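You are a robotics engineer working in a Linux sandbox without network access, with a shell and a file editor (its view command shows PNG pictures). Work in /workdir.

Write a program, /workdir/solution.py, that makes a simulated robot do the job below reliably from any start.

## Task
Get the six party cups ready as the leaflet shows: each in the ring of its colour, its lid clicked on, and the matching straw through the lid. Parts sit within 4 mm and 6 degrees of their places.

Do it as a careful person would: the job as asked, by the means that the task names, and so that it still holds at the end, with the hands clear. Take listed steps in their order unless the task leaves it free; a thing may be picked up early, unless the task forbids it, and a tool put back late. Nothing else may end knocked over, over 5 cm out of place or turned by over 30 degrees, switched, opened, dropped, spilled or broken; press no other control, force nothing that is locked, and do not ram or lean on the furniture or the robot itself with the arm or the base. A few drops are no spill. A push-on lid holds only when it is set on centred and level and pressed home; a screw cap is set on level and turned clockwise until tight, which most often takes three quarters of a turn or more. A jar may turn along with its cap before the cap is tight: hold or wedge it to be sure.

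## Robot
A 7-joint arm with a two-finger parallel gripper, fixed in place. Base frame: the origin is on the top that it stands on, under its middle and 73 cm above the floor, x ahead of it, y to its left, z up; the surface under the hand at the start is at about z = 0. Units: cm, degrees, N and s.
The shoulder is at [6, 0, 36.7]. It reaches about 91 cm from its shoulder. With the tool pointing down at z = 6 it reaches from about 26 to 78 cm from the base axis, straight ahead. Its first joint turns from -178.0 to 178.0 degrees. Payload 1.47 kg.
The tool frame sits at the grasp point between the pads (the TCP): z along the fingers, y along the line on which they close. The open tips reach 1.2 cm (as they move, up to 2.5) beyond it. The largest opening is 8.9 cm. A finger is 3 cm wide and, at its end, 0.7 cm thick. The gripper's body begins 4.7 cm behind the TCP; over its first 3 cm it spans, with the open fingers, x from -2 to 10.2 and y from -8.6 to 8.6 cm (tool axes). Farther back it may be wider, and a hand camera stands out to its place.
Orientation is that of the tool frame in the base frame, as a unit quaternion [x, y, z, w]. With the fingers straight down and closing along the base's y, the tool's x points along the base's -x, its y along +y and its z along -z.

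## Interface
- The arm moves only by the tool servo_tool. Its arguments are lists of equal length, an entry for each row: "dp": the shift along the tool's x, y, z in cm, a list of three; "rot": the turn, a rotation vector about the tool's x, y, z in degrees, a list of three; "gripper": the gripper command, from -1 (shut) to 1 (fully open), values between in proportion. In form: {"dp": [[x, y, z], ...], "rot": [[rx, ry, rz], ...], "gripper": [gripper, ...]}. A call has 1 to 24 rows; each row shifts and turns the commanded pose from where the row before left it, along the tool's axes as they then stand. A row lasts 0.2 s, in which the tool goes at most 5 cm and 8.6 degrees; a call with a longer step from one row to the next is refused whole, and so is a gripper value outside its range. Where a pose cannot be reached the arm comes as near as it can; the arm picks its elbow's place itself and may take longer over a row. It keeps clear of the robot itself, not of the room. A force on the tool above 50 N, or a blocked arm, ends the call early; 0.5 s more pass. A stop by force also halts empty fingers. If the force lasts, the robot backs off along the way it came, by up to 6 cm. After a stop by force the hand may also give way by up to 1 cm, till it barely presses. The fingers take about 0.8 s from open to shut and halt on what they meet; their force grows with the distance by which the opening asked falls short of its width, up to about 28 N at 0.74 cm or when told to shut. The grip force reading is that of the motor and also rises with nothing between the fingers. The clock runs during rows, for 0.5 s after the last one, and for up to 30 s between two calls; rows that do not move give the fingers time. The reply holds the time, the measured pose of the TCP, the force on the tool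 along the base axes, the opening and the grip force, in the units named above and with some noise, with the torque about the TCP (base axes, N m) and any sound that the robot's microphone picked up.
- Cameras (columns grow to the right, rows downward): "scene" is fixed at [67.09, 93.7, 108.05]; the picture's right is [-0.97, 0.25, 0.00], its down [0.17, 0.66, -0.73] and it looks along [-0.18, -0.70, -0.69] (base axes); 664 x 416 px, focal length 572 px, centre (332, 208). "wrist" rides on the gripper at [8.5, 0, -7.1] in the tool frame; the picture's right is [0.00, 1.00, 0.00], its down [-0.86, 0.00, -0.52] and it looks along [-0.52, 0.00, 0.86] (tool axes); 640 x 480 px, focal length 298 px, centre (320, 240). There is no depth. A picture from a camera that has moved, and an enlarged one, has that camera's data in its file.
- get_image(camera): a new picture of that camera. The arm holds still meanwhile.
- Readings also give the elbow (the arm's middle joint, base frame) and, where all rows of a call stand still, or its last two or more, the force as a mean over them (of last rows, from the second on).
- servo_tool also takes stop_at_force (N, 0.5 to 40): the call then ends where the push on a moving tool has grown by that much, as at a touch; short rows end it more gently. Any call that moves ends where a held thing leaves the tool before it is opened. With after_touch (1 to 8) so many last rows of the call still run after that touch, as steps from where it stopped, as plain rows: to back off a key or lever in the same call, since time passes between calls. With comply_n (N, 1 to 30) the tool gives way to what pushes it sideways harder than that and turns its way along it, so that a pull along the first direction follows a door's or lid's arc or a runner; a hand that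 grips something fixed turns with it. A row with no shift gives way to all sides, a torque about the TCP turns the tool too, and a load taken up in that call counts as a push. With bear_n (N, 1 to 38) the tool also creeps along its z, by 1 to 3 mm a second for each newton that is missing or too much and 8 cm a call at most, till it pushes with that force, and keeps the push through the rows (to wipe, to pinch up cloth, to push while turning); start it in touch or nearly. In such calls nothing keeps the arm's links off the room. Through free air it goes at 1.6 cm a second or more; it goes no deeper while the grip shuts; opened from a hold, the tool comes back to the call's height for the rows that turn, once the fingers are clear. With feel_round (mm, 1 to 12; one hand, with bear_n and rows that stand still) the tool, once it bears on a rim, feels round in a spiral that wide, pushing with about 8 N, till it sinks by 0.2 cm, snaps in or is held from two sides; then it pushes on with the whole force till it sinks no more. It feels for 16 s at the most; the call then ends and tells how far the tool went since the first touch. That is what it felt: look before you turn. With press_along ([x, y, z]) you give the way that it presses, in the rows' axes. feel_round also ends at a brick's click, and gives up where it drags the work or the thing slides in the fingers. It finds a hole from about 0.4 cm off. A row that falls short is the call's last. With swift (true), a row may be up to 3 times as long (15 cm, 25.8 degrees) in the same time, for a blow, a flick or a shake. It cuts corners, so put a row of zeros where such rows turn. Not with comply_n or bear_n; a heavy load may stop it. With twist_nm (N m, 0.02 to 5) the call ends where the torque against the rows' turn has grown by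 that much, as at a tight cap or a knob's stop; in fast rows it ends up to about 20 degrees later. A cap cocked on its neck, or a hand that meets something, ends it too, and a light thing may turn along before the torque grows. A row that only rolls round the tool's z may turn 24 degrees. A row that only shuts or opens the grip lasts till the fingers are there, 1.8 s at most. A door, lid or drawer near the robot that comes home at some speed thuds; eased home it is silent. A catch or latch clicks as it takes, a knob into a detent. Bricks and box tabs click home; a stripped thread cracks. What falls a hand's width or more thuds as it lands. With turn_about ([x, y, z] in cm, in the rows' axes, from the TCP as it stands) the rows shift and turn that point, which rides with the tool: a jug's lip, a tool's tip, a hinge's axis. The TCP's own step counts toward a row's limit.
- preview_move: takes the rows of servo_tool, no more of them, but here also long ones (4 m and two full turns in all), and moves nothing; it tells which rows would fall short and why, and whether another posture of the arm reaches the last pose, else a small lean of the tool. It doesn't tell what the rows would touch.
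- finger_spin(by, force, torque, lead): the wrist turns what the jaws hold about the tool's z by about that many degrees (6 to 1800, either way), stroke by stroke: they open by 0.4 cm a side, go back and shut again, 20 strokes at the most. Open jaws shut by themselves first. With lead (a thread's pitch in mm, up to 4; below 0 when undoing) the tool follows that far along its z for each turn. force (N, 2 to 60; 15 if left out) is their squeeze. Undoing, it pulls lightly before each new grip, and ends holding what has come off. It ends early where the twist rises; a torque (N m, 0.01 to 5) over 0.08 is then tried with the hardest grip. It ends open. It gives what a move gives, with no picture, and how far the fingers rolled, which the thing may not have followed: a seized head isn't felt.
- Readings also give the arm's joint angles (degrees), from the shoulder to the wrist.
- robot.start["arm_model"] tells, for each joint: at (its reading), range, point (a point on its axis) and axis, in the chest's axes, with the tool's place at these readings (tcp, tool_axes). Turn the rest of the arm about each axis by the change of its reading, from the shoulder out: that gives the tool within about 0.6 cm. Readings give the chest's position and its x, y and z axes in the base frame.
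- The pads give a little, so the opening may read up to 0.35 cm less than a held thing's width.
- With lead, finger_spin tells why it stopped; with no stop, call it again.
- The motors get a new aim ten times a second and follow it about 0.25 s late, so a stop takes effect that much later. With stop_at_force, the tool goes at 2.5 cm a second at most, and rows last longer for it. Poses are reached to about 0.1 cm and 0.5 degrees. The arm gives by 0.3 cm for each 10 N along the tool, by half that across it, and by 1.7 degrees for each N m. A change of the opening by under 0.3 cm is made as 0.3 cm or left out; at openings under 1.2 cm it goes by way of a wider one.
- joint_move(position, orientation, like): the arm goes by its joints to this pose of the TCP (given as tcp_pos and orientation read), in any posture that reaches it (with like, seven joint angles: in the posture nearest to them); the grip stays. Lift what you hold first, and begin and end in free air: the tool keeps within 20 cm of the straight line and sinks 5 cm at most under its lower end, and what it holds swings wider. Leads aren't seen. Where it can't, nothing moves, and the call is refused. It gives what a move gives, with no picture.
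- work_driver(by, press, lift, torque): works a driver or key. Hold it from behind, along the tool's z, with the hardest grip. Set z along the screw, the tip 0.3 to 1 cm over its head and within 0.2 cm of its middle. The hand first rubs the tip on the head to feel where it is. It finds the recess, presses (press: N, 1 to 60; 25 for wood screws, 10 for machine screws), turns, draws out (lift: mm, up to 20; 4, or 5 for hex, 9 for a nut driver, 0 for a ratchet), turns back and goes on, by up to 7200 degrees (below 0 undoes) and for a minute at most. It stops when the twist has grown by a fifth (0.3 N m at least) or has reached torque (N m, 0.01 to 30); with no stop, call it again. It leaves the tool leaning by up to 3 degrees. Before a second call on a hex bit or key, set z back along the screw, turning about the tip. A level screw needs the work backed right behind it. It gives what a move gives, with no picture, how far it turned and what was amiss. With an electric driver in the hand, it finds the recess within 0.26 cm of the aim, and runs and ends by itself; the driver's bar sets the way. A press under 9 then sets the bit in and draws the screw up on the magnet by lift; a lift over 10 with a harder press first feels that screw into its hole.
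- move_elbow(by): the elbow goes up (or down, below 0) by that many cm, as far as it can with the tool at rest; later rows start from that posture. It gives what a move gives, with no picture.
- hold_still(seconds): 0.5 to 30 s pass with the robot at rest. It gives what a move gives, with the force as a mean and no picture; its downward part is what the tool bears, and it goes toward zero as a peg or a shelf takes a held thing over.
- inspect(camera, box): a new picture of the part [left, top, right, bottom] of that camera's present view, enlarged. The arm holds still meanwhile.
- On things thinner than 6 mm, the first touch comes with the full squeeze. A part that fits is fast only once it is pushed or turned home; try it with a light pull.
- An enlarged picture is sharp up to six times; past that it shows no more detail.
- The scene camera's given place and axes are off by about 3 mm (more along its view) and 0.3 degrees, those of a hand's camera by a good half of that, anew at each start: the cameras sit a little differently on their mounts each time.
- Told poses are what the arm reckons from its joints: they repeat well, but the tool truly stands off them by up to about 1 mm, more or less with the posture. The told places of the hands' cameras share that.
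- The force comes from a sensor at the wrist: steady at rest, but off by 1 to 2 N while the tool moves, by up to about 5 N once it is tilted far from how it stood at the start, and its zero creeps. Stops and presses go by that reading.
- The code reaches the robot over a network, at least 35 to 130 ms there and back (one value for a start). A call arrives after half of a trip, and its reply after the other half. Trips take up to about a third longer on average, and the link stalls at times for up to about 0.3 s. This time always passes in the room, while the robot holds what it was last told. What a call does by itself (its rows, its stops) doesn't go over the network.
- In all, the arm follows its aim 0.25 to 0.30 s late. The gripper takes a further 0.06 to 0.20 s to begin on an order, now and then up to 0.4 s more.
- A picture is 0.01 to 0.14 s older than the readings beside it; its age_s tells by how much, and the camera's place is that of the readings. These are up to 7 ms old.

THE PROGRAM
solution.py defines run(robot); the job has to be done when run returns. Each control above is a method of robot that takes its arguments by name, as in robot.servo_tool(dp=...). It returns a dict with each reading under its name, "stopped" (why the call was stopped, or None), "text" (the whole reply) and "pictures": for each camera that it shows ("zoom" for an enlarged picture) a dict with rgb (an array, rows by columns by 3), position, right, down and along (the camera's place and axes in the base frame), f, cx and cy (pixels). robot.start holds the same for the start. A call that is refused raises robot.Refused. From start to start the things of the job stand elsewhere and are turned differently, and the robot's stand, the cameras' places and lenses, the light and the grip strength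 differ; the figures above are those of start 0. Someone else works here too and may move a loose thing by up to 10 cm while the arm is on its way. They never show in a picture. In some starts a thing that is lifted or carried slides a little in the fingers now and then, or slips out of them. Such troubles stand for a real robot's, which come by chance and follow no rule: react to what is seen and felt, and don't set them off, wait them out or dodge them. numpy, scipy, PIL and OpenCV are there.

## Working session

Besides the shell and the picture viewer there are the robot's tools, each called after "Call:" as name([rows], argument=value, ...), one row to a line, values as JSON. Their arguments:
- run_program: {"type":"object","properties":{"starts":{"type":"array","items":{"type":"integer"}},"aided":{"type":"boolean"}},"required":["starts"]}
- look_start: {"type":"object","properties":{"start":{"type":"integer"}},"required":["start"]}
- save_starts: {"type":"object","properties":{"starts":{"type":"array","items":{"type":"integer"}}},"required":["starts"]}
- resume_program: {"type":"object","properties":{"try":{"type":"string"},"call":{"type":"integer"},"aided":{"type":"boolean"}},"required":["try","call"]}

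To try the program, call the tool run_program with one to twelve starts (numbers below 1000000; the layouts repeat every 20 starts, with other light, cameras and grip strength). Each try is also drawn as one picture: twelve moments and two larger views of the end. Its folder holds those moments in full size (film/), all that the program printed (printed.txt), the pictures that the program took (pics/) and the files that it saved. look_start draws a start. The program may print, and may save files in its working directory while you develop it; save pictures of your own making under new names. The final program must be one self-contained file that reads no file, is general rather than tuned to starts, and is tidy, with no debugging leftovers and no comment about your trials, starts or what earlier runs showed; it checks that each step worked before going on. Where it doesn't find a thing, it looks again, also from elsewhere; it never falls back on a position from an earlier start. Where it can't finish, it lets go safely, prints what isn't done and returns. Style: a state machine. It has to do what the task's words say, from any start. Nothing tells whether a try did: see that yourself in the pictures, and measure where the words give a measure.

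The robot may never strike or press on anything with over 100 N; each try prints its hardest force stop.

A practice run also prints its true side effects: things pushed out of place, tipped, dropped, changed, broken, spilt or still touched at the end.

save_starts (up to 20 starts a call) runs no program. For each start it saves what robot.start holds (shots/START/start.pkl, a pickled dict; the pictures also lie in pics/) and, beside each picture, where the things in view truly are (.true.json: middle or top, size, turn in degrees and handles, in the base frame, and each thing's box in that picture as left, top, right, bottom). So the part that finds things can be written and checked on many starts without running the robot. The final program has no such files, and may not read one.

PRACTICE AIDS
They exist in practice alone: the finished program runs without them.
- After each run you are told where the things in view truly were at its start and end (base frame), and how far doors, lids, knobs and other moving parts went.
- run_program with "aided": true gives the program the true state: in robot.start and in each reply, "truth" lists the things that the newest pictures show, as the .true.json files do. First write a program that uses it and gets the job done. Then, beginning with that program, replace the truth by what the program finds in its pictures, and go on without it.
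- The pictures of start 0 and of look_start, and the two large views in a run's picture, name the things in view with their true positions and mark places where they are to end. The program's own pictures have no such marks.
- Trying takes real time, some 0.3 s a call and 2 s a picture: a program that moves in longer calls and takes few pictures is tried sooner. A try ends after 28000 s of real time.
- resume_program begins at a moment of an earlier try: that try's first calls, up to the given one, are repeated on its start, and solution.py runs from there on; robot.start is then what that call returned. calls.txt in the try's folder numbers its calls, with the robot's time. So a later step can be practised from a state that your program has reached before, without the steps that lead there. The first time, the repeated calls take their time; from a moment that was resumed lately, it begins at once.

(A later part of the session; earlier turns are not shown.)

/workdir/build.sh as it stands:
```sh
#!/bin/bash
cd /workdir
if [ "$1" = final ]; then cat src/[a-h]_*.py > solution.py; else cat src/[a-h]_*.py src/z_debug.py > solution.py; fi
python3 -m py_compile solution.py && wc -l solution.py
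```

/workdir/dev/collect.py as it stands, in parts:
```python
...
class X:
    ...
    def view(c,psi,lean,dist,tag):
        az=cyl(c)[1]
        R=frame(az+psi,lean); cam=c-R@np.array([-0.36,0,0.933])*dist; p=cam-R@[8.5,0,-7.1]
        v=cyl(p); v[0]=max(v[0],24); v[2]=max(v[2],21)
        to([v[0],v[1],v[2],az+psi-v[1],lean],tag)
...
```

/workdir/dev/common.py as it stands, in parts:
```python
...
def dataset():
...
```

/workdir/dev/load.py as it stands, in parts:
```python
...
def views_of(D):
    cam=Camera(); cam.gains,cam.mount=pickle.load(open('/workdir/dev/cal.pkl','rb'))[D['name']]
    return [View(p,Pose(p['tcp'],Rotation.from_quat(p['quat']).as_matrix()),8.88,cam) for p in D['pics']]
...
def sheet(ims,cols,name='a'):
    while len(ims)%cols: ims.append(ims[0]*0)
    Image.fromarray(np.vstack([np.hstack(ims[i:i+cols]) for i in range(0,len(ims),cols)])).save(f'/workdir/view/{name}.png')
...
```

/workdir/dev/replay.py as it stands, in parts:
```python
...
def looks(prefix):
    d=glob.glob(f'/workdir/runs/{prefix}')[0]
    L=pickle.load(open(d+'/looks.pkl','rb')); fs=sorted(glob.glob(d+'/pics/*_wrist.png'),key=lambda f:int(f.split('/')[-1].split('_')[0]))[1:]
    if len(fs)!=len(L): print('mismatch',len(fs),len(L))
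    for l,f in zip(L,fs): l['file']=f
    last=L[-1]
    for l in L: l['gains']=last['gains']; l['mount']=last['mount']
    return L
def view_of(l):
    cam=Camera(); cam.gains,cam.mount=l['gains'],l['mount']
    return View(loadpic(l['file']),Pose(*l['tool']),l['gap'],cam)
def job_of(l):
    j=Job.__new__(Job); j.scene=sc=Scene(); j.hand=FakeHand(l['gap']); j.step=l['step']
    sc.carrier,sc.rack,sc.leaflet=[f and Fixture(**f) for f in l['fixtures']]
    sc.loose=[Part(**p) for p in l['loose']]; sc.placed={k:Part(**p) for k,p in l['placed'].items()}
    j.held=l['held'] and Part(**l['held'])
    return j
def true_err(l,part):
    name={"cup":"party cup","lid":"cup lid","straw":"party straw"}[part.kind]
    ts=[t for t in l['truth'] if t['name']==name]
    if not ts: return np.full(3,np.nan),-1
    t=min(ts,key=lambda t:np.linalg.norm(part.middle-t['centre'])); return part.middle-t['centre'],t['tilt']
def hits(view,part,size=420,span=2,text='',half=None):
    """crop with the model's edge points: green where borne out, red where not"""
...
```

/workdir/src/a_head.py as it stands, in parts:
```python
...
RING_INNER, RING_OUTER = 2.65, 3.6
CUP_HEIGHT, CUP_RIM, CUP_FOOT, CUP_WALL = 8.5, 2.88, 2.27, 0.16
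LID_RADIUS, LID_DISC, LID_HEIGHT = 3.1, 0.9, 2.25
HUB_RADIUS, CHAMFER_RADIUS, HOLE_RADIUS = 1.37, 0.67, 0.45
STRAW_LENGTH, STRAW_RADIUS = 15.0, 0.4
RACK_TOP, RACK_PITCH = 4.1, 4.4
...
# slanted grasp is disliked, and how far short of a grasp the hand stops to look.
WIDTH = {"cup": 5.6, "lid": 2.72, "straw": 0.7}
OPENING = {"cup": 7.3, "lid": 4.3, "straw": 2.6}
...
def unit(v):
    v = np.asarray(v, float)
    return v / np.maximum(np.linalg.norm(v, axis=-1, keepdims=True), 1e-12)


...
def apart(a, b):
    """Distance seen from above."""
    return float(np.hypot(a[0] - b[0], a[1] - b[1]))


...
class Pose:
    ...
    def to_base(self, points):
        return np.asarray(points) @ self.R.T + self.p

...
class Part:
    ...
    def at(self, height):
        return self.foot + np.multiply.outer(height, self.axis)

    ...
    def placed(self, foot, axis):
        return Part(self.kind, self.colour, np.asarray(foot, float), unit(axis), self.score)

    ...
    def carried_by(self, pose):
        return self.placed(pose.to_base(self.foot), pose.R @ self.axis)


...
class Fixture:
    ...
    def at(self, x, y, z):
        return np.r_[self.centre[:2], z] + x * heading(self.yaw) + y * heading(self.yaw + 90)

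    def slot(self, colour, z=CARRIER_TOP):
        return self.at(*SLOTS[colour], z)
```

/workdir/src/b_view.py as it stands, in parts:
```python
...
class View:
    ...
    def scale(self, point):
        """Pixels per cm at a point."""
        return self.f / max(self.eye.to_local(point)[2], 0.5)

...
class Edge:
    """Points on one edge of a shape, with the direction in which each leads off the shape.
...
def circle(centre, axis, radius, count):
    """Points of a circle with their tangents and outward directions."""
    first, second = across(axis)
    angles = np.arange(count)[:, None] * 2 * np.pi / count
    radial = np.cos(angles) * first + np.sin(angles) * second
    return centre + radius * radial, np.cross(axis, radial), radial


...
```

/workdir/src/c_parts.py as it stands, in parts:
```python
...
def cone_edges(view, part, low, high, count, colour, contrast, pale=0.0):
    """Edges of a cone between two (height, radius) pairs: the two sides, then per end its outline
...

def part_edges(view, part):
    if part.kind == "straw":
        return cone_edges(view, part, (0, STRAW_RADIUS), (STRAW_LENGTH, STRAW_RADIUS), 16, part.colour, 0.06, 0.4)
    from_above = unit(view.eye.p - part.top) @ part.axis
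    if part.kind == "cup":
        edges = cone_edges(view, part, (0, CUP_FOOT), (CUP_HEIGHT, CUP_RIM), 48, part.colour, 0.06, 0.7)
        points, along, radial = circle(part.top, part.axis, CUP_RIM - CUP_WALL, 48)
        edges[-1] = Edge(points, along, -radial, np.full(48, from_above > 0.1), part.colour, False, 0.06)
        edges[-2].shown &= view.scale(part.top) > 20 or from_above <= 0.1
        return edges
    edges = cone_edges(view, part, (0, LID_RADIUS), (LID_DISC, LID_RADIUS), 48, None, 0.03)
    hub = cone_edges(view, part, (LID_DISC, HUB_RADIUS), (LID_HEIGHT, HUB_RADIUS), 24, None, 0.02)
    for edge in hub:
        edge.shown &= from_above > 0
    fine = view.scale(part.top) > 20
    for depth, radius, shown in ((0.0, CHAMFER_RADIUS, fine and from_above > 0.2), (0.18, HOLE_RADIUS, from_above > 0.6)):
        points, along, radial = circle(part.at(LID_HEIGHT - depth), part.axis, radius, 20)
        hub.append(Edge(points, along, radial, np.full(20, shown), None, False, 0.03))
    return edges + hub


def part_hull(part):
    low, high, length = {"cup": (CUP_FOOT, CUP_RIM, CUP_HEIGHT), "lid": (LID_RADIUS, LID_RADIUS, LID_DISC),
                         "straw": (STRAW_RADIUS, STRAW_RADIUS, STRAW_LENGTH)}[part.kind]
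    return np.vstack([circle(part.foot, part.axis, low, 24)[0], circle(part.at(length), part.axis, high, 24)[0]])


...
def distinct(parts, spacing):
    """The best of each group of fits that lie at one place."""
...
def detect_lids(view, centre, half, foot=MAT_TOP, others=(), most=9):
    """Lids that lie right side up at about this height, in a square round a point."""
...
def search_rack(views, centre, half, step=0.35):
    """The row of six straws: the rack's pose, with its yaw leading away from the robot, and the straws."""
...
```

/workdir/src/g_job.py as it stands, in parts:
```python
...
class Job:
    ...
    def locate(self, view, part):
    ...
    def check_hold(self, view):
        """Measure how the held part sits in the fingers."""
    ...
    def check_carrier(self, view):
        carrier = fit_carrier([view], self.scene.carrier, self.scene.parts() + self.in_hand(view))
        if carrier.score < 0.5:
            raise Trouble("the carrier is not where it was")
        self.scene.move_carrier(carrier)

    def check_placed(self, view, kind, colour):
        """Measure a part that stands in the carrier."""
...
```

View /workdir/view/a.png

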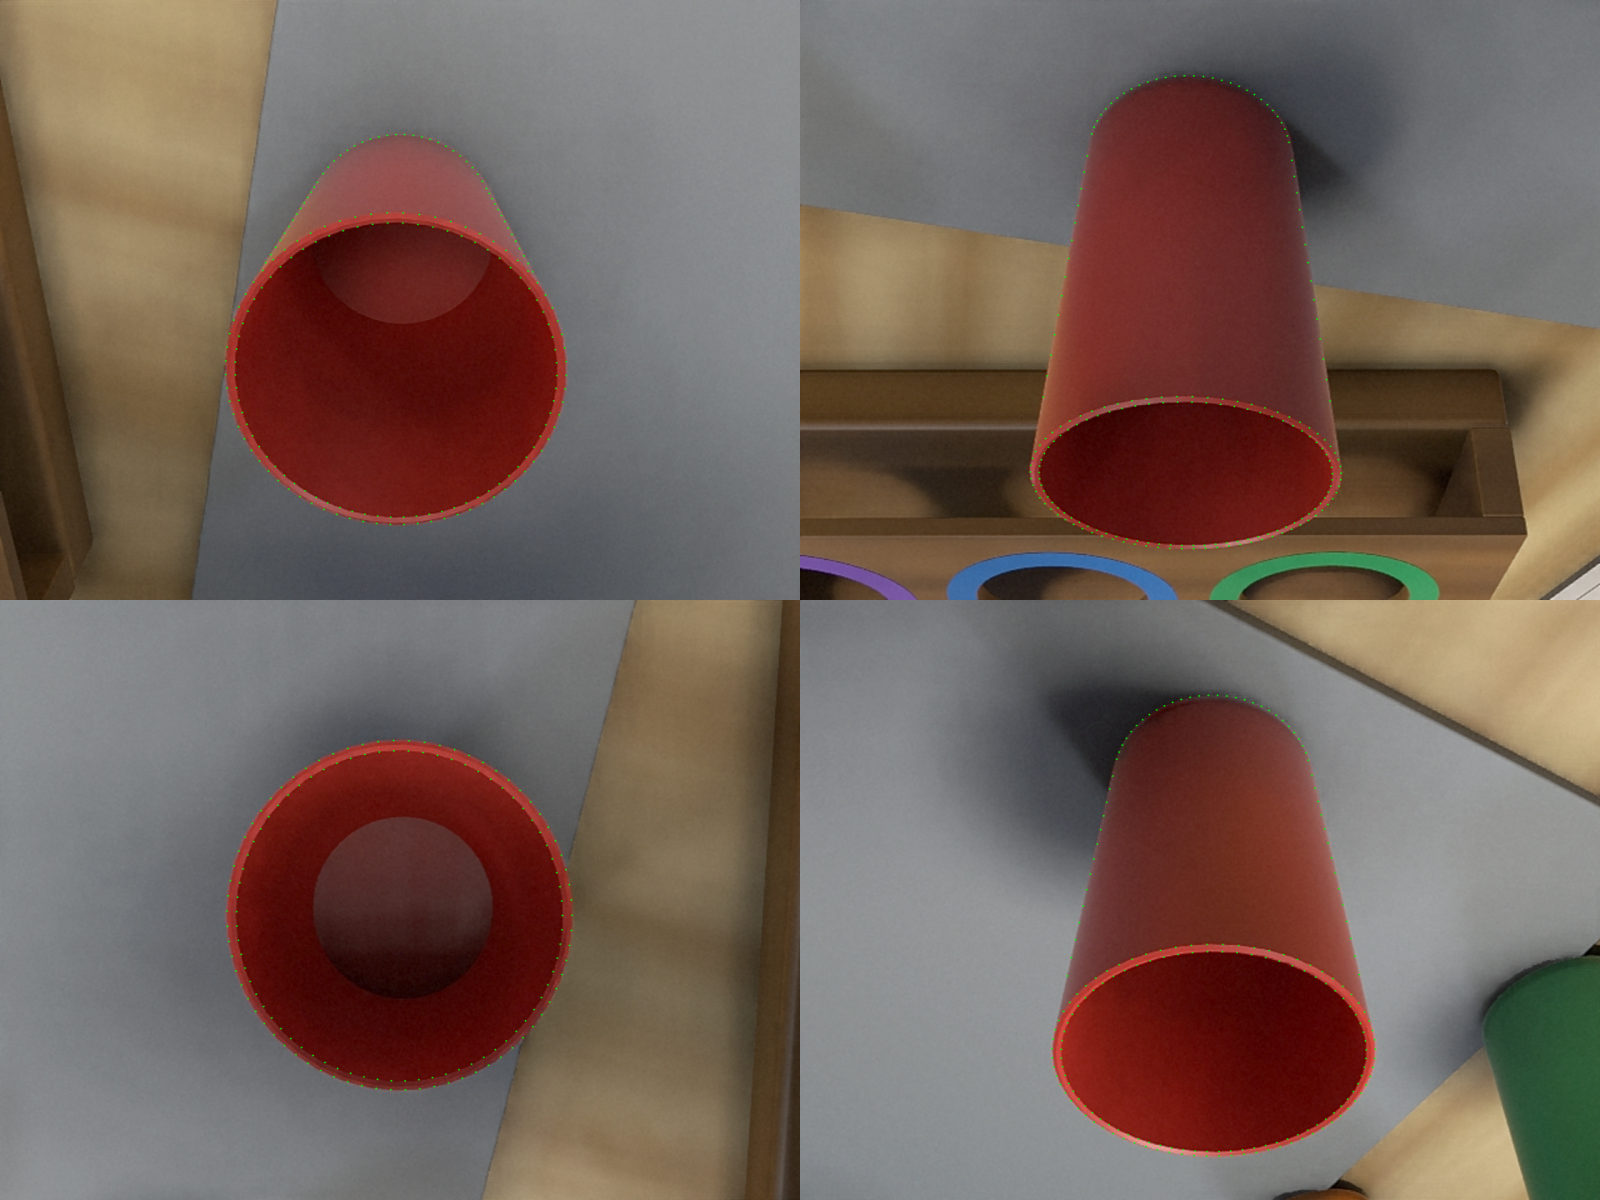

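```bash
cd /workdir && python3 - <<'EOF'
import re
p='src/a_head.py'; s=open(p).read()
s=s.replace('''CUP_HEIGHT, CUP_RIM, CUP_FOOT, CUP_WALL = 8.5, 2.88, 2.27, 0.16
LID_RADIUS, LID_DISC, LID_HEIGHT = 3.1, 0.9, 2.25
HUB_RADIUS, CHAMFER_RADIUS, HOLE_RADIUS = 1.37, 0.67, 0.45
''','''CUP_HEIGHT, CUP_RIM, CUP_FOOT, CUP_WALL = 8.5, 2.9, 2.26, 0.16
LID_RADIUS, LID_DISC, LID_HEIGHT, HUB_RADIUS = 3.16, 0.945, 2.245, 1.4
LID_PROFILE = np.array([(3.0, 0.0), (LID_RADIUS, 0.0), (LID_RADIUS, 0.69), (3.045, LID_DISC), (HUB_RADIUS, LID_DISC),
                        (HUB_RADIUS, 2.14), (1.3, LID_HEIGHT), (0.675, LID_HEIGHT), (0.47, 2.04)])
''')
open(p,'w').write(s)
p='src/c_parts.py'; s=open(p).read()
a=s.index('def part_edges'); b=s.index('def part_hull')
s=s[:a]+'''def cup_edges(view, cup):
    from_above = unit(view.eye.p - cup.top) @ cup.axis > 0.1
    edges = cone_edges(view, cup, (0, CUP_FOOT), (CUP_HEIGHT, CUP_RIM), 48, cup.colour, 0.06, 0.7)
    points, along, radial = circle(cup.top, cup.axis, CUP_RIM - CUP_WALL, 48)
    edges[-1] = Edge(points, along, -radial, np.full(48, from_above), cup.colour, False, 0.06)
    edges[-2].shown &= view.scale(cup.top) > 20 or not from_above
    return edges


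def lid_edges(view, lid):
    """The circles of a lid's profile. Each shows where a face that ends there is turned to the camera."""
    normals = unit(np.diff(LID_PROFILE, axis=0)[:, ::-1] * [1, -1])
    edges = []
    for index, (radius, height) in list(enumerate(LID_PROFILE))[1:]:
        points, along, radial = circle(lid.at(height), lid.axis, radius, 48 if radius > HUB_RADIUS else 20)
        sight = unit(view.eye.p - points)
        facing = np.c_[np.sum(sight * radial, 1), sight @ lid.axis] @ normals[index - 1:index + 1].T
        shown = (facing.min(1) if (radius, height) == (HUB_RADIUS, LID_DISC) else facing.max(1)) > 0.12
        if radius > HUB_RADIUS:
            climb = (np.linspace(LID_DISC + 0.01, LID_HEIGHT, 5)[:, None] - height) / np.maximum(sight @ lid.axis, 0.05)
            passing = np.cross(points + climb[..., None] * sight - lid.foot, lid.axis)
            shown &= np.linalg.norm(passing, axis=2).min(0) > HUB_RADIUS + 0.15
        if HUB_RADIUS > radius > 0.6 and view.scale(lid.top) < 14:
            shown[:] = False
        edges.append(Edge(points, along, radial, shown, None, False, 0.03 if radius > HUB_RADIUS else 0.02))
    return edges


def part_edges(view, part):
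    if part.kind == "straw":
        return cone_edges(view, part, (0, STRAW_RADIUS), (STRAW_LENGTH, STRAW_RADIUS), 16, part.colour, 0.06, 0.4)
    return cup_edges(view, part) if part.kind == "cup" else lid_edges(view, part)


'''+s[b:]
open(p,'w').write(s)
EOF
cd dev && cat > t9.py <<'EOF'
from replay import *
ims=[]
for run in ('009_start0','009_start4','009_start14'):
    for l in looks(run):
        if not l['step'] or l['step'][0]!='lid': continue
        j=job_of(l); v=view_of(l); st=l['state']
        if st=='approach':
            part=min([p for p in j.scene.loose if p.kind=='lid'],key=lambda p:apart(p.foot,v.tool.to_base([0,0,8])))
            s=j.locate(v,part); print(run,l['n'],st,s.foot,'tilt %.1f s%.2f'%(s.tilt,s.score),true_err(l,s)); ims.append(hits(v,s,400))
        elif st in('carry','line_up'):
            j.check_hold(v); s=j.held.carried_by(v.tool)
            print(run,l['n'],st,j.held.foot,j.held.axis*57.3,'tilt %.1f s%.2f'%(s.tilt,s.score),true_err(l,s)); ims.append(hits(v,s,400))
            if st=='carry':
                j.check_carrier(v); j.check_placed(v,'cup',l['step'][1]); s=j.scene.placed['cup',l['step'][1]]; print('     cup',s.top,'%.1f %.2f'%(s.tilt,s.score),true_err(l,s))
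        elif st=='release':
            j.check_placed(v,*l['step']); s=j.scene.placed[l['step']]; print(run,l['n'],st,s.foot,'tilt %.1f s%.2f'%(s.tilt,s.score),true_err(l,s)); ims.append(hits(v,s,400))
sheet(ims[:12],4)
EOF
python3 t9.py
```

```text
009_start0 171 approach [ 17.15 -13.02   0.6 ] tilt 0.4 s0.86 (array([ 0.05, -0.02,  0.03]), 0)
009_start0 180 carry [1.09 0.01 3.62] [-20.84  -0.06 -53.38] tilt 1.8 s0.97 (array([ 0.02, -0.01, -0.01]), 1)
     cup [28.66 -1.71 10.63] 1.5 0.64 (array([ 0.17, -0.01, -0.12]), 0)
009_start0 183 line_up [1.13 0.01 3.58] [-20.95  -0.01 -53.33] tilt 1.6 s0.95 (array([0.04, 0.04, 0.04]), 2)
009_start0 194 release [28.36 -1.66 10.01] tilt 0.2 s0.90 (array([ 0.06, -0.06,  0.03]), 0)
009_start0 197 approach [ 24.38 -23.83   0.59] tilt 0.6 s0.83 (array([14.29, -4.54,  0.01]), 0)
009_start0 205 carry [-0.18 -0.02  3.61] [  1.45   1.22 -57.27] tilt 1.9 s0.96 (array([ 4.64, -1.21,  4.85]), 0)
     cup [35.69 -5.96 10.65] 1.0 0.64 (array([ 0.05, -0.01, -0.1 ]), 0)
009_start0 208 line_up [-0.17 -0.01  3.6 ] [  1.24   1.03 -57.28] tilt 3.8 s0.95 (array([ 7.39, -4.24,  2.23]), 0)
009_start4 185 approach [ 28.22 -17.52   0.62] tilt 0.6 s0.84 (array([ 0.03, -0.03,  0.05]), 0)
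009_start4 193 carry [ 0.69 -0.03  3.64] [-10.37   0.75 -56.35] tilt 1.1 s0.94 (array([ 0.04, -0.02,  0.01]), 1)
     cup [31.21 -6.03 10.65] 0.4 0.72 (array([ 0.04, -0.04, -0.1 ]), 0)
009_start4 196 line_up [ 0.68 -0.02  3.64] [-10.12   0.57 -56.4 ] tilt 1.7 s0.93 (array([ 0.02,  0.07, -0.06]), 2)
009_start14 185 approach [23.45 -5.78  0.57] tilt 0.1 s0.86 (array([ 0.05, -0.08, -0.01]), 0)
009_start14 193 carry [ 1.15 -0.05  3.67] [-19.23   0.2  -53.98] tilt 0.6 s0.96 (array([0.03, 0.06, 0.03]), 1)
     cup [33.73  2.33 10.66] 0.9 0.61 (array([ 0.1 ,  0.04, -0.09]), 0)
009_start14 196 line_up [ 1.17 -0.05  3.66] [-19.39   0.31 -53.92] tilt 2.9 s0.95 (array([0.05, 0.05, 0.  ]), 3)
009_start14 206 release [33.54  2.38 10.01] tilt 0.2 s0.91 (array([ 0.04, -0.02,  0.03]), 0)
009_start14 209 approach [ 30.11 -13.21   0.59] tilt 0.1 s0.86 (array([13.72, -1.21,  0.01]), 0)
009_start14 217 carry [ 0.28 -0.05  3.61] [ -4.9    0.25 -57.09] tilt 0.6 s0.95 (array([ 4.91, -2.19,  5.08]), 0)
     cup [41.75  0.17 10.62] 1.9 0.79 (array([ 0.15,  0.06, -0.13]), 0)
009_start14 220 line_up [ 0.29 -0.05  3.6 ] [ -4.94   0.35 -57.09] tilt 0.7 s0.93 (array([ 8.18, -2.33,  2.23]), 0)
009_start14 233 release [41.5   0.22 10.01] tilt 0.3 s0.88 (array([ 8.  , -2.18,  0.03]), 0)
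009_start14 236 approach [ 23.12 -19.52   0.59] tilt 0.1 s0.78 (array([ 6.72, -7.52,  0.02]), 0)
009_start14 244 carry [ 0.3  -0.05  3.58] [ -4.69   0.33 -57.11] tilt 0.4 s0.94 (array([12.54, -3.78,  5.  ]), 0)
     cup [49.49 -1.62 10.66] 1.1 0.82 (array([ 0.17,  0.  , -0.09]), 0)
009_start14 247 line_up [ 0.3  -0.05  3.58] [ -4.64   0.38 -57.11] tilt 1.0 s0.94 (array([15.86, -4.05,  2.24]), 0)
009_start14 259 release [49.47 -1.59  9.99] tilt 0.4 s0.86 (array([15.98, -3.99,  0.01]), 0)
009_start14 262 approach [ 16.43 -12.     0.59] tilt 0.2 s0.91 (array([ 0.03, -0.  ,  0.01]), 0)
009_start14 272 carry [ 1.17 -0.06  3.79] [-24.72   0.63 -51.69] tilt 1.0 s0.94 (array([-0.01,  0.01, -0.05]), 1)
     cup [35.86 10.53 10.65] 1.0 0.66 (array([ 0.13,  0.05, -0.1 ]), 0)
009_start14 275 line_up [ 1.19 -0.06  3.77] [-24.87   0.68 -51.62] tilt 1.1 s0.97 (array([ 0.05,  0.07, -0.04]), 1)
009_start14 285 release [35.66 10.39 10.  ] tilt 0.2 s0.93 (array([ 0.06, -0.01,  0.03]), 0)
009_start14 290 approach [  9.44 -18.36   0.59] tilt 0.1 s0.90 (array([ 0.03, -0.06,  0.01]), 0)
009_start14 300 carry [ 1.12 -0.03  3.73] [-20.21  -0.19 -53.62] tilt 1.0 s0.95 (array([ 0.05, -0.03, -0.01]), 1)
     cup [43.86  8.3  10.66] 0.7 0.77 (array([ 0.11,  0.  , -0.09]), 0)
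009_start14 303 line_up [ 1.14 -0.04  3.71] [-20.42  -0.15 -53.54] tilt 1.3 s0.95 (array([ 0.05,  0.06, -0.06]), 2)
```

View /workdir/view/a.png

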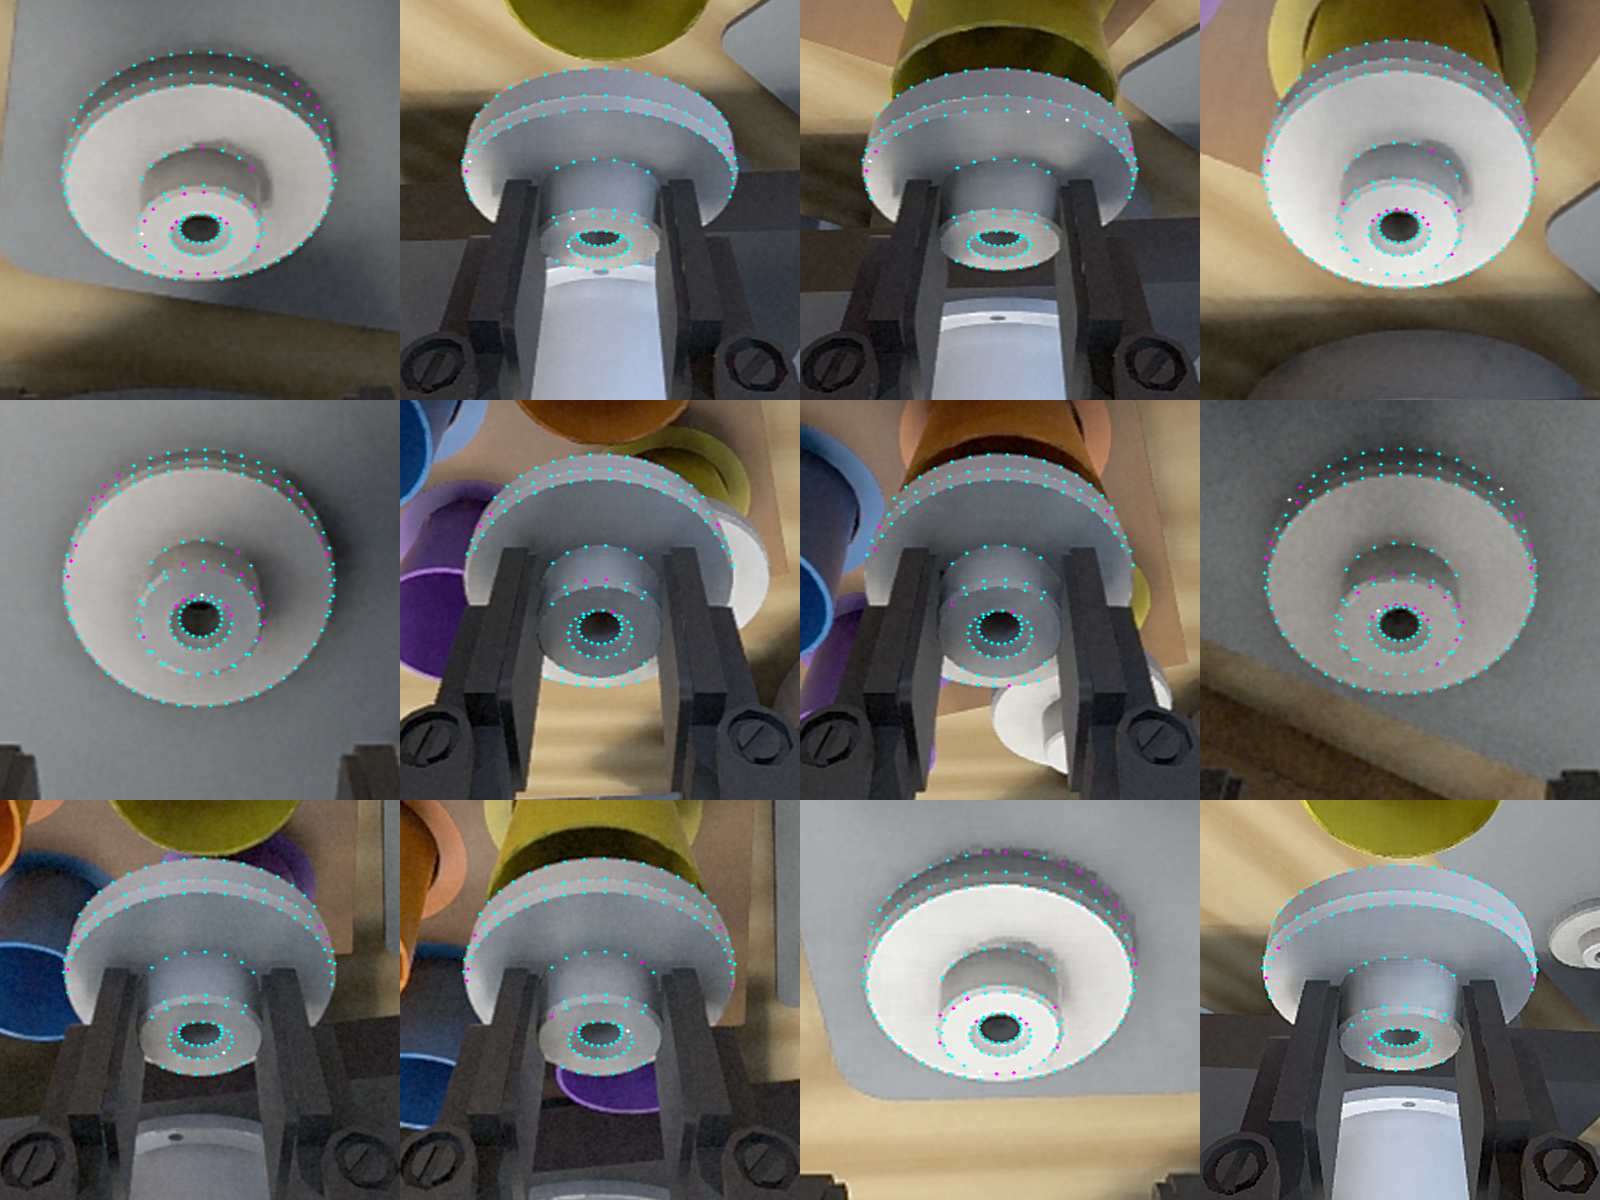

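```bash
cd /workdir/dev && cat > t10.py <<'EOF'
from replay import *
ims=[]
for run in ('009_start0','009_start4','009_start14'):
    for l in looks(run):
        if not l['step']: continue
        j=job_of(l); v=view_of(l); st=l['state']
        if (st=='carry' and l['step'][0]=='lid') or (st=='release' and l['step'][0]=='cup'):
            if st=='carry': j.check_hold(v); j.check_carrier(v)
            j.check_placed(v,'cup',l['step'][1]); s=j.scene.placed['cup',l['step'][1]]
            e,t=true_err(l,s); tr=s.middle-e
            print(run,l['n'],st,s.colour,'top-true',s.top-tr-[0,0,4.2],'top-slot',(s.top-j.scene.carrier.slot(s.colour))[:2],'axis',s.axis[:2]*57.3,'%.2f'%s.score,t,'view',unit(v.eye.p-s.top))
            if st=='carry': ims.append(hits(v,s,400,half=v.scale(s.top)*5.5))
sheet(ims[:8],4)
EOF
python3 t10.py
```

```text
009_start0 63 release yellow top-true [ 0.05 -0.03 -0.06] top-slot [ 0.17 -0.04] axis [-0.92 -0.01] 0.82 0 view [ 0.66 -0.06  0.75]
009_start0 84 release orange top-true [ 0.02  0.02 -0.04] top-slot [ 0.25 -0.01] axis [-0.7   0.38] 0.84 0 view [ 0.49 -0.11  0.87]
009_start0 104 release red top-true [-0.05 -0.   -0.05] top-slot [0.08 0.  ] axis [-1.04  0.4 ] 0.84 0 view [ 0.5  -0.14  0.86]
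009_start0 124 release purple top-true [-0.03  0.05 -0.03] top-slot [0.05 0.06] axis [-0.98 -0.47] 0.56 0 view [0.5  0.23 0.83]
009_start0 146 release blue top-true [ 0.01  0.03 -0.01] top-slot [0.08 0.06] axis [0.02 0.67] 0.58 0 view [ 0.02 -0.28  0.96]
009_start0 168 release green top-true [-0.    0.06 -0.04] top-slot [ 0.13 -0.01] axis [-1.07  0.27] 0.67 0 view [0.51 0.07 0.86]
009_start0 180 carry yellow top-true [ 0.06 -0.01 -0.07] top-slot [ 0.17 -0.04] axis [-1.54  0.05] 0.64 0 view [ 0.58 -0.07  0.81]
009_start0 205 carry orange top-true [-0.01  0.04 -0.05] top-slot [0.21 0.01] axis [-0.75  0.71] 0.64 0 view [ 0.18 -0.22  0.96]
009_start4 65 release yellow top-true [ 0.04  0.02 -0.06] top-slot [0.06 0.  ] axis [-0.8   0.26] 0.81 0 view [ 0.59 -0.15  0.79]
009_start4 89 release orange top-true [ 0.03 -0.04 -0.03] top-slot [0.02 0.13] axis [-0.66 -0.36] 0.71 0 view [0.36 0.44 0.82]
009_start4 113 release red top-true [-0.03  0.08 -0.01] top-slot [0.01 0.05] axis [-0.27 -0.76] 0.69 0 view [0.14 0.5  0.85]
009_start4 136 release purple top-true [-0.01  0.03 -0.05] top-slot [ 0.01 -0.06] axis [0.21 0.07] 0.92 0 view [ 0.63 -0.39  0.67]
009_start4 160 release blue top-true [-0.    0.02  0.  ] top-slot [0.07 0.03] axis [-0.32  0.12] 0.87 0 view [0.53 0.44 0.72]
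009_start4 180 release green top-true [-0.02 -0.01 -0.06] top-slot [0.09 0.1 ] axis [-0.88 -0.3 ] 0.81 0 view [0.46 0.48 0.75]
009_start4 193 carry yellow top-true [ 0.01 -0.03 -0.05] top-slot [ 0.03 -0.07] axis [-0.41  0.14] 0.72 0 view [ 0.42 -0.1   0.9 ]
009_start14 61 release yellow top-true [ 0.08 -0.04 -0.03] top-slot [ 0.05 -0.09] axis [0.04 0.41] 0.69 0 view [ 0.1  -0.44  0.89]
009_start14 90 release orange top-true [ 0.01 -0.01 -0.08] top-slot [ 0.1  -0.11] axis [-0.13  0.26] 0.74 0 view [0.77 0.01 0.63]
009_start14 113 release red top-true [ 0.12 -0.01 -0.02] top-slot [-0.09  0.17] axis [-0.74  0.09] 0.73 0 view [0.21 0.03 0.98]
009_start14 134 release purple top-true [ 0.08  0.01 -0.02] top-slot [0.06 0.01] axis [-0.41 -0.23] 0.59 0 view [0.42 0.29 0.86]
009_start14 158 release blue top-true [ 0.07 -0.08 -0.02] top-slot [ 0.09 -0.16] axis [0.07 0.05] 0.73 0 view [-0.02 -0.01  1.  ]
009_start14 180 release green top-true [ 0.01  0.   -0.04] top-slot [0.11 0.04] axis [-0.67 -0.01] 0.74 0 view [0.44 0.27 0.86]
009_start14 193 carry yellow top-true [ 0.03  0.03 -0.04] top-slot [ 0.05 -0.06] axis [-0.88 -0.2 ] 0.61 0 view [0.56 0.04 0.82]
009_start14 217 carry orange top-true [ 0.05 -0.03 -0.08] top-slot [ 0.09 -0.12] axis [-1.4  -1.23] 0.79 0 view [ 0.36 -0.    0.93]
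009_start14 244 carry red top-true [ 0.09 -0.02 -0.04] top-slot [-0.09  0.15] axis [-1.04 -0.34] 0.82 0 view [ 0.36 -0.01  0.93]
009_start14 272 carry purple top-true [ 0.06  0.03 -0.05] top-slot [0.04 0.  ] axis [-0.92 -0.27] 0.66 0 view [0.6  0.21 0.77]
009_start14 300 carry blue top-true [ 0.06 -0.   -0.04] top-slot [ 0.1  -0.13] axis [-0.72 -0.08] 0.77 0 view [0.56 0.12 0.82]
```

View /workdir/view/a.png

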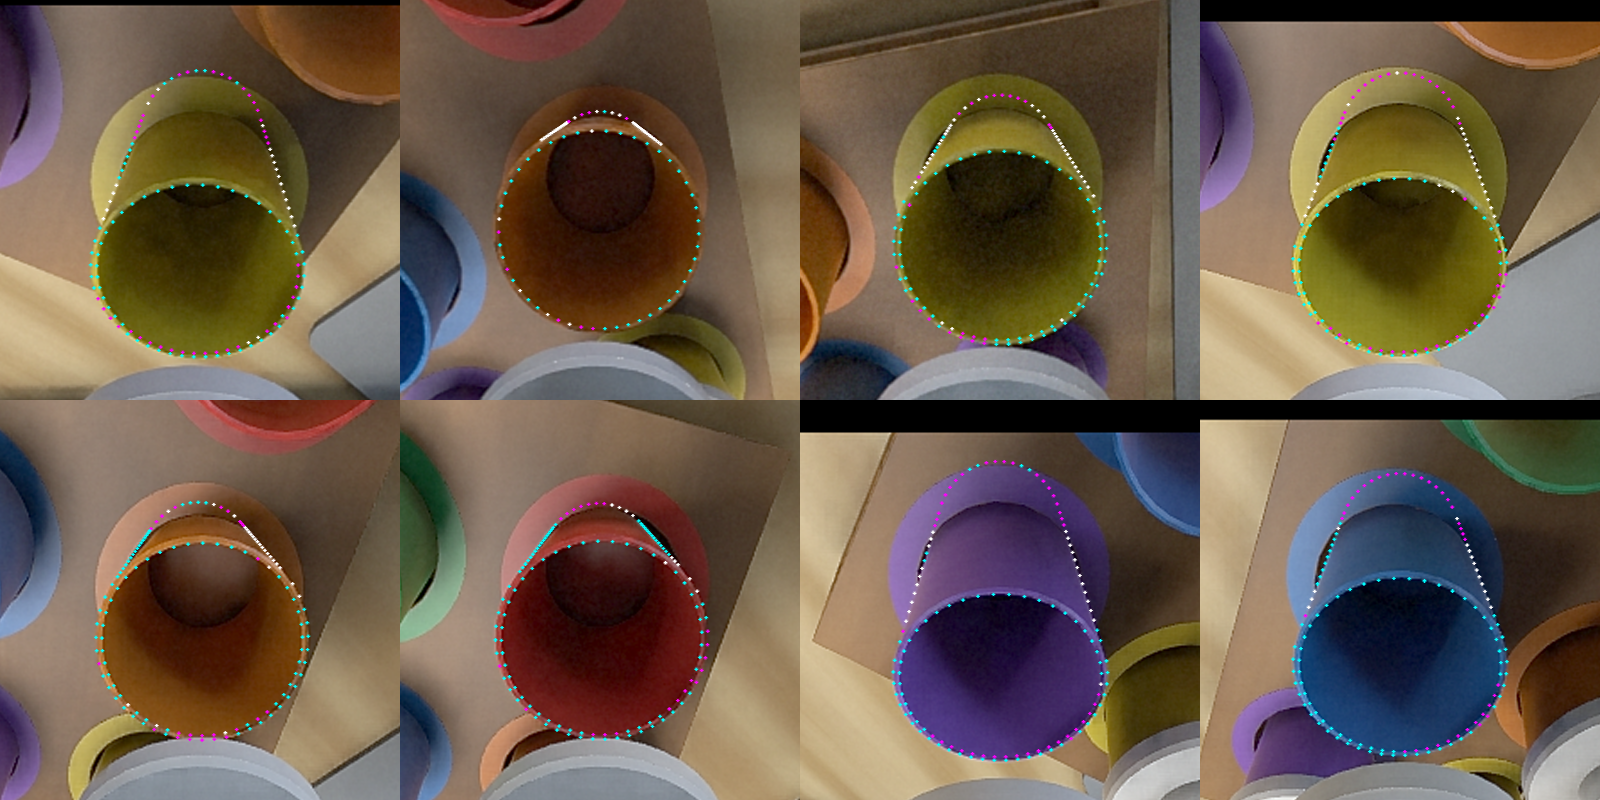

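```bash
cd /workdir/dev && cat common.py | head -50; cat > t11.py <<'EOF'
from replay import *
for D in dataset() if 'dataset' in globals() else DATA:
    V=views_of(D)[:6]
    tr=np.array([t['centre'] for t in D['truth'] if t['name']=='cup lid']) if 'truth' in D else None
    rack,_=search_rack(V,(25,-30),50)
    al=[l for v in V for l in detect_lids(v,rack.centre,35)]
    ds=distinct(al,4)
    print(D['name'],' '.join('%.2f'%l.score for l in ds[:10]), [round(float(np.min(np.linalg.norm(tr-l.middle,axis=1))),2) for l in ds[:7]] if tr is not None else '')
EOF
python3 t11.py
```

```text
import json, pickle, numpy as np
from PIL import Image
def start(s): return pickle.load(open(f'/workdir/shots/{s}/start.pkl','rb'))
def loadpic(path):
    d=json.load(open(path.replace('.png','.json')))
    for k in ('position','right','down','along'): d[k]=np.array(d[k],float)
    d['rgb']=np.array(Image.open(path).convert('RGB')); return d
def ray(p,u,v):
    d=p['along']+p['right']*(u-p['cx'])/p['f']+p['down']*(v-p['cy'])/p['f']; return d/np.linalg.norm(d)
def onz(p,u,v,z):
    d=ray(p,u,v); return p['position']+d*(z-p['position'][2])/d[2]
def proj(p,X):
    q=np.asarray(X,float)-p['position']; z=q@p['along']
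    return np.stack([p['cx']+p['f']*(q@p['right'])/z,p['cy']+p['f']*(q@p['down'])/z],-1)
def tri(obs):
    A=np.zeros((3,3));b=np.zeros(3)
    for p,u,v in obs:
        d=ray(p,u,v);M=np.eye(3)-np.outer(d,d);A+=M;b+=M@p['position']
    return np.linalg.solve(A,b)
def truth(s):
    T={}
    for c in ('scene','wrist'):
        for t in json.load(open(f'/workdir/shots/{s}/pics/000_{c}.true.json'))['things']:
            T[(t['name'],tuple(t['centre']))]=t
    return list(T.values())
import glob
def dataset():
    out=[]
    for d in sorted(glob.glob('/workdir/runs/00[56]_start*')):
        L=json.load(open(d+'/log.json')); fs=sorted(glob.glob(d+'/pics/*_wrist.png'))[1:]
        assert len(fs)==len(L['log'])
        T={}
        for l in L['log']:
            for t in l['truth']: T.setdefault((t['name'],round(t['centre'][0]),round(t['centre'][1])),t)
        for t in truth(L['layout']): T.setdefault((t['name'],round(t['centre'][0]),round(t['centre'][1])),t)
        U=[]
        for t in T.values():
            if not any(u['name']==t['name'] and np.linalg.norm(np.array(u['centre'])-t['centre'])<0.5 for u in U): U.append(t)
        pics=[]
        for f,l in zip(fs,L['log']):
            p=loadpic(f); p.update(tag=l['tag'],tcp=np.array(l['tcp']),quat=l['quat'],file=f); pics.append(p)
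        out.append(dict(name=d.split('start')[-1],layout=L['layout'],pics=pics,truth=U,scene=loadpic(d+'/pics/000_scene.png')))
    return out
14 0.99 0.98 0.97 0.97 0.96 0.96 0.40 0.38 [0.16, 10.11, 10.12, 0.2, 16.19, 0.09, 17.26]
4 0.99 0.98 0.98 0.98 0.98 0.94 0.64 0.60 0.57 0.56 [0.28, 0.09, 0.15, 0.12, 0.12, 11.02, 48.22]
113 1.00 0.97 0.97 0.97 0.96 0.95 0.64 0.51 0.47 0.40 [0.18, 0.19, 0.16, 10.07, 0.23, 12.73, 19.98]
137 0.95 0.94 0.93 0.92 0.92 0.91 0.55 0.52 0.41 0.40 [9.95, 0.08, 10.04, 10.09, 0.14, 0.14, 30.47]
158 0.98 0.97 0.97 0.95 0.95 0.91 0.56 0.54 0.50 0.49 [0.21, 0.31, 0.26, 0.27, 0.33, 0.32, 10.35]
179 0.99 0.98 0.96 0.94 0.91 0.90 0.49 0.49 0.49 0.46 [0.1, 0.05, 16.21, 9.92, 14.48, 0.12, 37.25]
20 1.00 0.99 0.99 0.96 0.94 0.92 0.48 0.47 0.43 0.37 [16.76, 0.15, 0.2, 15.23, 12.87, 0.13, 15.1]
42 0.95 0.95 0.94 0.94 0.94 0.80 0.57 0.48 0.48 0.47 [0.09, 9.36, 0.09, 0.12, 0.11, 10.0, 35.64]
65 0.98 0.97 0.97 0.97 0.94 0.92 0.59 0.57 0.55 0.54 [0.09, 10.08, 0.09, 14.98, 16.36, 0.1, 30.48]
88 0.98 0.97 0.97 0.95 0.94 0.92 0.57 0.45 0.41 0.35 [0.12, 0.14, 9.99, 0.11, 13.16, 0.05, 15.55]
```

```bash
cd /workdir && sed -i 's/"lid": 2.72, "straw": 0.7/"lid": 2.8, "straw": 0.7/' src/a_head.py && ./build.sh
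```

```text
1577 solution.py
```

Call:
run_program(starts=[0,4,14], aided=true)

```text
start 0: the program ran to its end; ended at 172 s after 115 calls; force stops 0; side effects: none; picture: runs/011_start0/film.png
truly, at the start (base frame, cm): cup carrier middle [37.7, -2.4, 2.9], turned 148.0 degrees; party cup middle [50.6, 10.5, 4.9], turned -115.0 degrees; party straw middle [26.4, -34.2, 8.1], turned -138.0 degrees; party cup middle [52.1, 30.2, 4.6], turned 2.0 degrees; party straw middle [16.5, -43.0, 8.1], turned -138.0 degrees; party cup middle [73.8, 10.2, 4.9], turned 5.0 degrees; party straw middle [33.0, -28.4, 8.1], turned -138.0 degrees; party cup middle [42.8, 21.3, 4.6], turned -49.0 degrees; party straw middle [19.8, -40.1, 8.1], turned -138.0 degrees; party cup middle [73.0, 24.9, 4.6], turned 8.0 degrees; party straw middle [29.7, -31.3, 8.1], turned -138.0 degrees; party cup middle [67.5, 1.9, 4.9], turned 37.0 degrees; party straw middle [23.1, -37.2, 8.1], turned -138.0 degrees; cup lid middle [17.1, -13.0, 1.7], turned -138.0 degrees; cup lid middle [10.1, -19.3, 1.7], turned -138.0 degrees; cup lid middle [3.1, -25.5, 1.7], turned -138.0 degrees
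truly, at the end (base frame, cm): cup carrier middle [37.7, -2.4, 2.9], turned 148.0 degrees; party cup middle [42.6, -10.3, 6.5], turned -142.0 degrees; party straw middle [26.4, -34.2, 8.1], turned -138.0 degrees; party cup middle [35.7, -6.0, 6.5], turned -46.0 degrees; party straw middle [16.5, -43.0, 8.1], turned -138.0 degrees; party cup middle [28.6, -1.7, 6.5], turned -111.0 degrees; party straw middle [33.0, -28.4, 8.1], turned -138.0 degrees; party cup middle [42.8, 21.3, 4.6], turned -49.0 degrees; party straw middle [19.8, -40.1, 8.1], turned -138.0 degrees; party cup middle [73.0, 24.9, 4.6], turned 8.0 degrees; party straw middle [29.7, -31.3, 8.1], turned -138.0 degrees; party cup middle [51.3, 9.3, 3.2], turned 23.0 degrees; party straw middle [23.1, -37.2, 8.1], turned -138.0 degrees; cup lid middle [17.1, -13.0, 1.7], turned -138.0 degrees; cup lid middle [10.1, -19.3, 1.7], turned -138.0 degrees; cup lid middle [3.1, -25.5, 1.7], turned -138.0 degrees
Trouble: the move was stopped: stopped in row 6: the held thing left the tool; the commanded pose is now the measured one

start 4: the program ran to its end; ended at 319 s after 214 calls; force stops 0; side effects: none; picture: runs/011_start4/film.png
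truly, at the start (base frame, cm): cup carrier middle [27.5, 2.5, 2.9], turned -94.0 degrees; party cup middle [16.1, 45.7, 4.7], turned 156.0 degrees; party straw middle [38.1, -24.8, 8.1], turned -89.0 degrees; party cup middle [31.2, 45.1, 4.9], turned -157.0 degrees; party straw middle [38.2, -38.0, 8.1], turned -89.0 degrees; party cup middle [15.9, 34.3, 4.6], turned -11.0 degrees; party straw middle [38.0, -16.0, 8.1], turned -89.0 degrees; party cup middle [16.1, 25.7, 4.7], turned -103.0 degrees; party straw middle [38.2, -33.6, 8.1], turned -89.0 degrees; party cup middle [42.2, 43.0, 4.9], turned 7.0 degrees; party straw middle [38.0, -20.4, 8.1], turned -89.0 degrees; party cup middle [29.0, 33.7, 4.9], turned -149.0 degrees; party straw middle [38.1, -29.2, 8.1], turned -89.0 degrees; cup lid middle [16.0, -17.8, 1.7], turned -89.0 degrees; cup lid middle [28.2, -17.5, 1.7], turned -3.0 degrees; cup lid middle [30.3, -29.5, 1.7], turned -154.0 degrees
truly, at the end (base frame, cm): cup carrier middle [27.5, 2.5, 2.9], turned -94.0 degrees; party cup middle [32.3, 10.4, 6.5], turned 149.0 degrees; party straw middle [38.1, -24.8, 8.1], turned -89.0 degrees; party cup middle [31.7, 2.2, 6.5], turned -171.0 degrees; party straw middle [38.2, -38.0, 8.1], turned -89.0 degrees; party cup middle [31.2, -6.1, 6.5], turned -96.0 degrees; party straw middle [38.0, -16.0, 8.1], turned -89.0 degrees; party cup middle [24.0, 11.0, 6.5], turned -130.0 degrees; party straw middle [38.2, -33.6, 8.1], turned -89.0 degrees; party cup middle [23.5, 2.8, 6.5], turned 19.0 degrees; party straw middle [38.0, -20.4, 8.1], turned -89.0 degrees; party cup middle [22.9, -5.4, 6.5], turned 119.0 degrees; party straw middle [38.1, -29.2, 8.1], turned -89.0 degrees; cup lid middle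 [25.4, -18.5, 1.7], turned -85.0 degrees; cup lid middle [16.1, -27.2, 1.7], turned -89.0 degrees; cup lid middle [31.2, -6.1, 11.1], turned 49.0 degrees
Trouble: the fingers missed the lid

start 14: the program ran to its end; ended at 305 s after 199 calls; force stops 0; side effects: pc lid1 is still touched; picture: runs/011_start14/film.png
truly, at the start (base frame, cm): cup carrier middle [42.7, 4.4, 2.9], turned 165.0 degrees; party cup middle [80.6, 13.2, 4.6], turned -154.0 degrees; party straw middle [32.7, -26.9, 8.1], turned -138.0 degrees; party cup middle [79.3, 27.9, 4.9], turned -43.0 degrees; party straw middle [22.9, -35.7, 8.1], turned -138.0 degrees; party cup middle [66.0, 27.5, 4.9], turned 62.0 degrees; party straw middle [39.3, -21.0, 8.1], turned -138.0 degrees; party cup middle [61.3, 17.2, 4.9], turned -76.0 degrees; party straw middle [26.1, -32.8, 8.1], turned -138.0 degrees; party cup middle [86.4, 22.3, 4.9], turned 166.0 degrees; party straw middle [36.0, -24.0, 8.1], turned -138.0 degrees; party cup middle [61.1, 37.6, 4.9], turned -92.0 degrees; party straw middle [29.4, -29.9, 8.1], turned -138.0 degrees; cup lid middle [23.4, -5.7, 1.7], turned -138.0 degrees; cup lid middle [16.4, -12.0, 1.7], turned -138.0 degrees; cup lid middle [9.4, -18.3, 1.7], turned -138.0 degrees
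truly, at the end (base frame, cm): cup carrier middle [42.7, 4.4, 2.9], turned 165.0 degrees; party cup middle [49.4, -1.8, 6.5], turned -160.0 degrees; party cup middle [41.7, 0.3, 6.5], turned 135.0 degrees; party cup middle [33.7, 2.3, 6.5], turned -7.0 degrees; party straw middle [39.3, -21.0, 8.1], turned -138.0 degrees; party cup middle [51.8, 6.3, 6.5], turned -60.0 degrees; party cup middle [43.8, 8.3, 6.5], turned 40.0 degrees; party straw middle [36.0, -24.0, 8.1], turned -138.0 degrees; party cup middle [35.9, 10.4, 6.5], turned -89.0 degrees; cup lid middle [33.7, 2.3, 11.7], turned -74.0 degrees; cup lid middle [16.4, -12.0, 1.7], turned -138.0 degrees; cup lid middle [9.4, -18.3, 1.7], turned -138.0 degrees; cup lid middle [30.1, -13.2, 1.7], turned -138.0 degrees; cup lid middle [23.1, -19.4, 1.7], turned -138.0 degrees; cup lid middle [15.1, -33.3, 1.6], turned -11.0 degrees; parts board middle [23.1, -19.4, 2.1], turned -138.0 degrees
Trouble: the lid catches on the cup's rim
```

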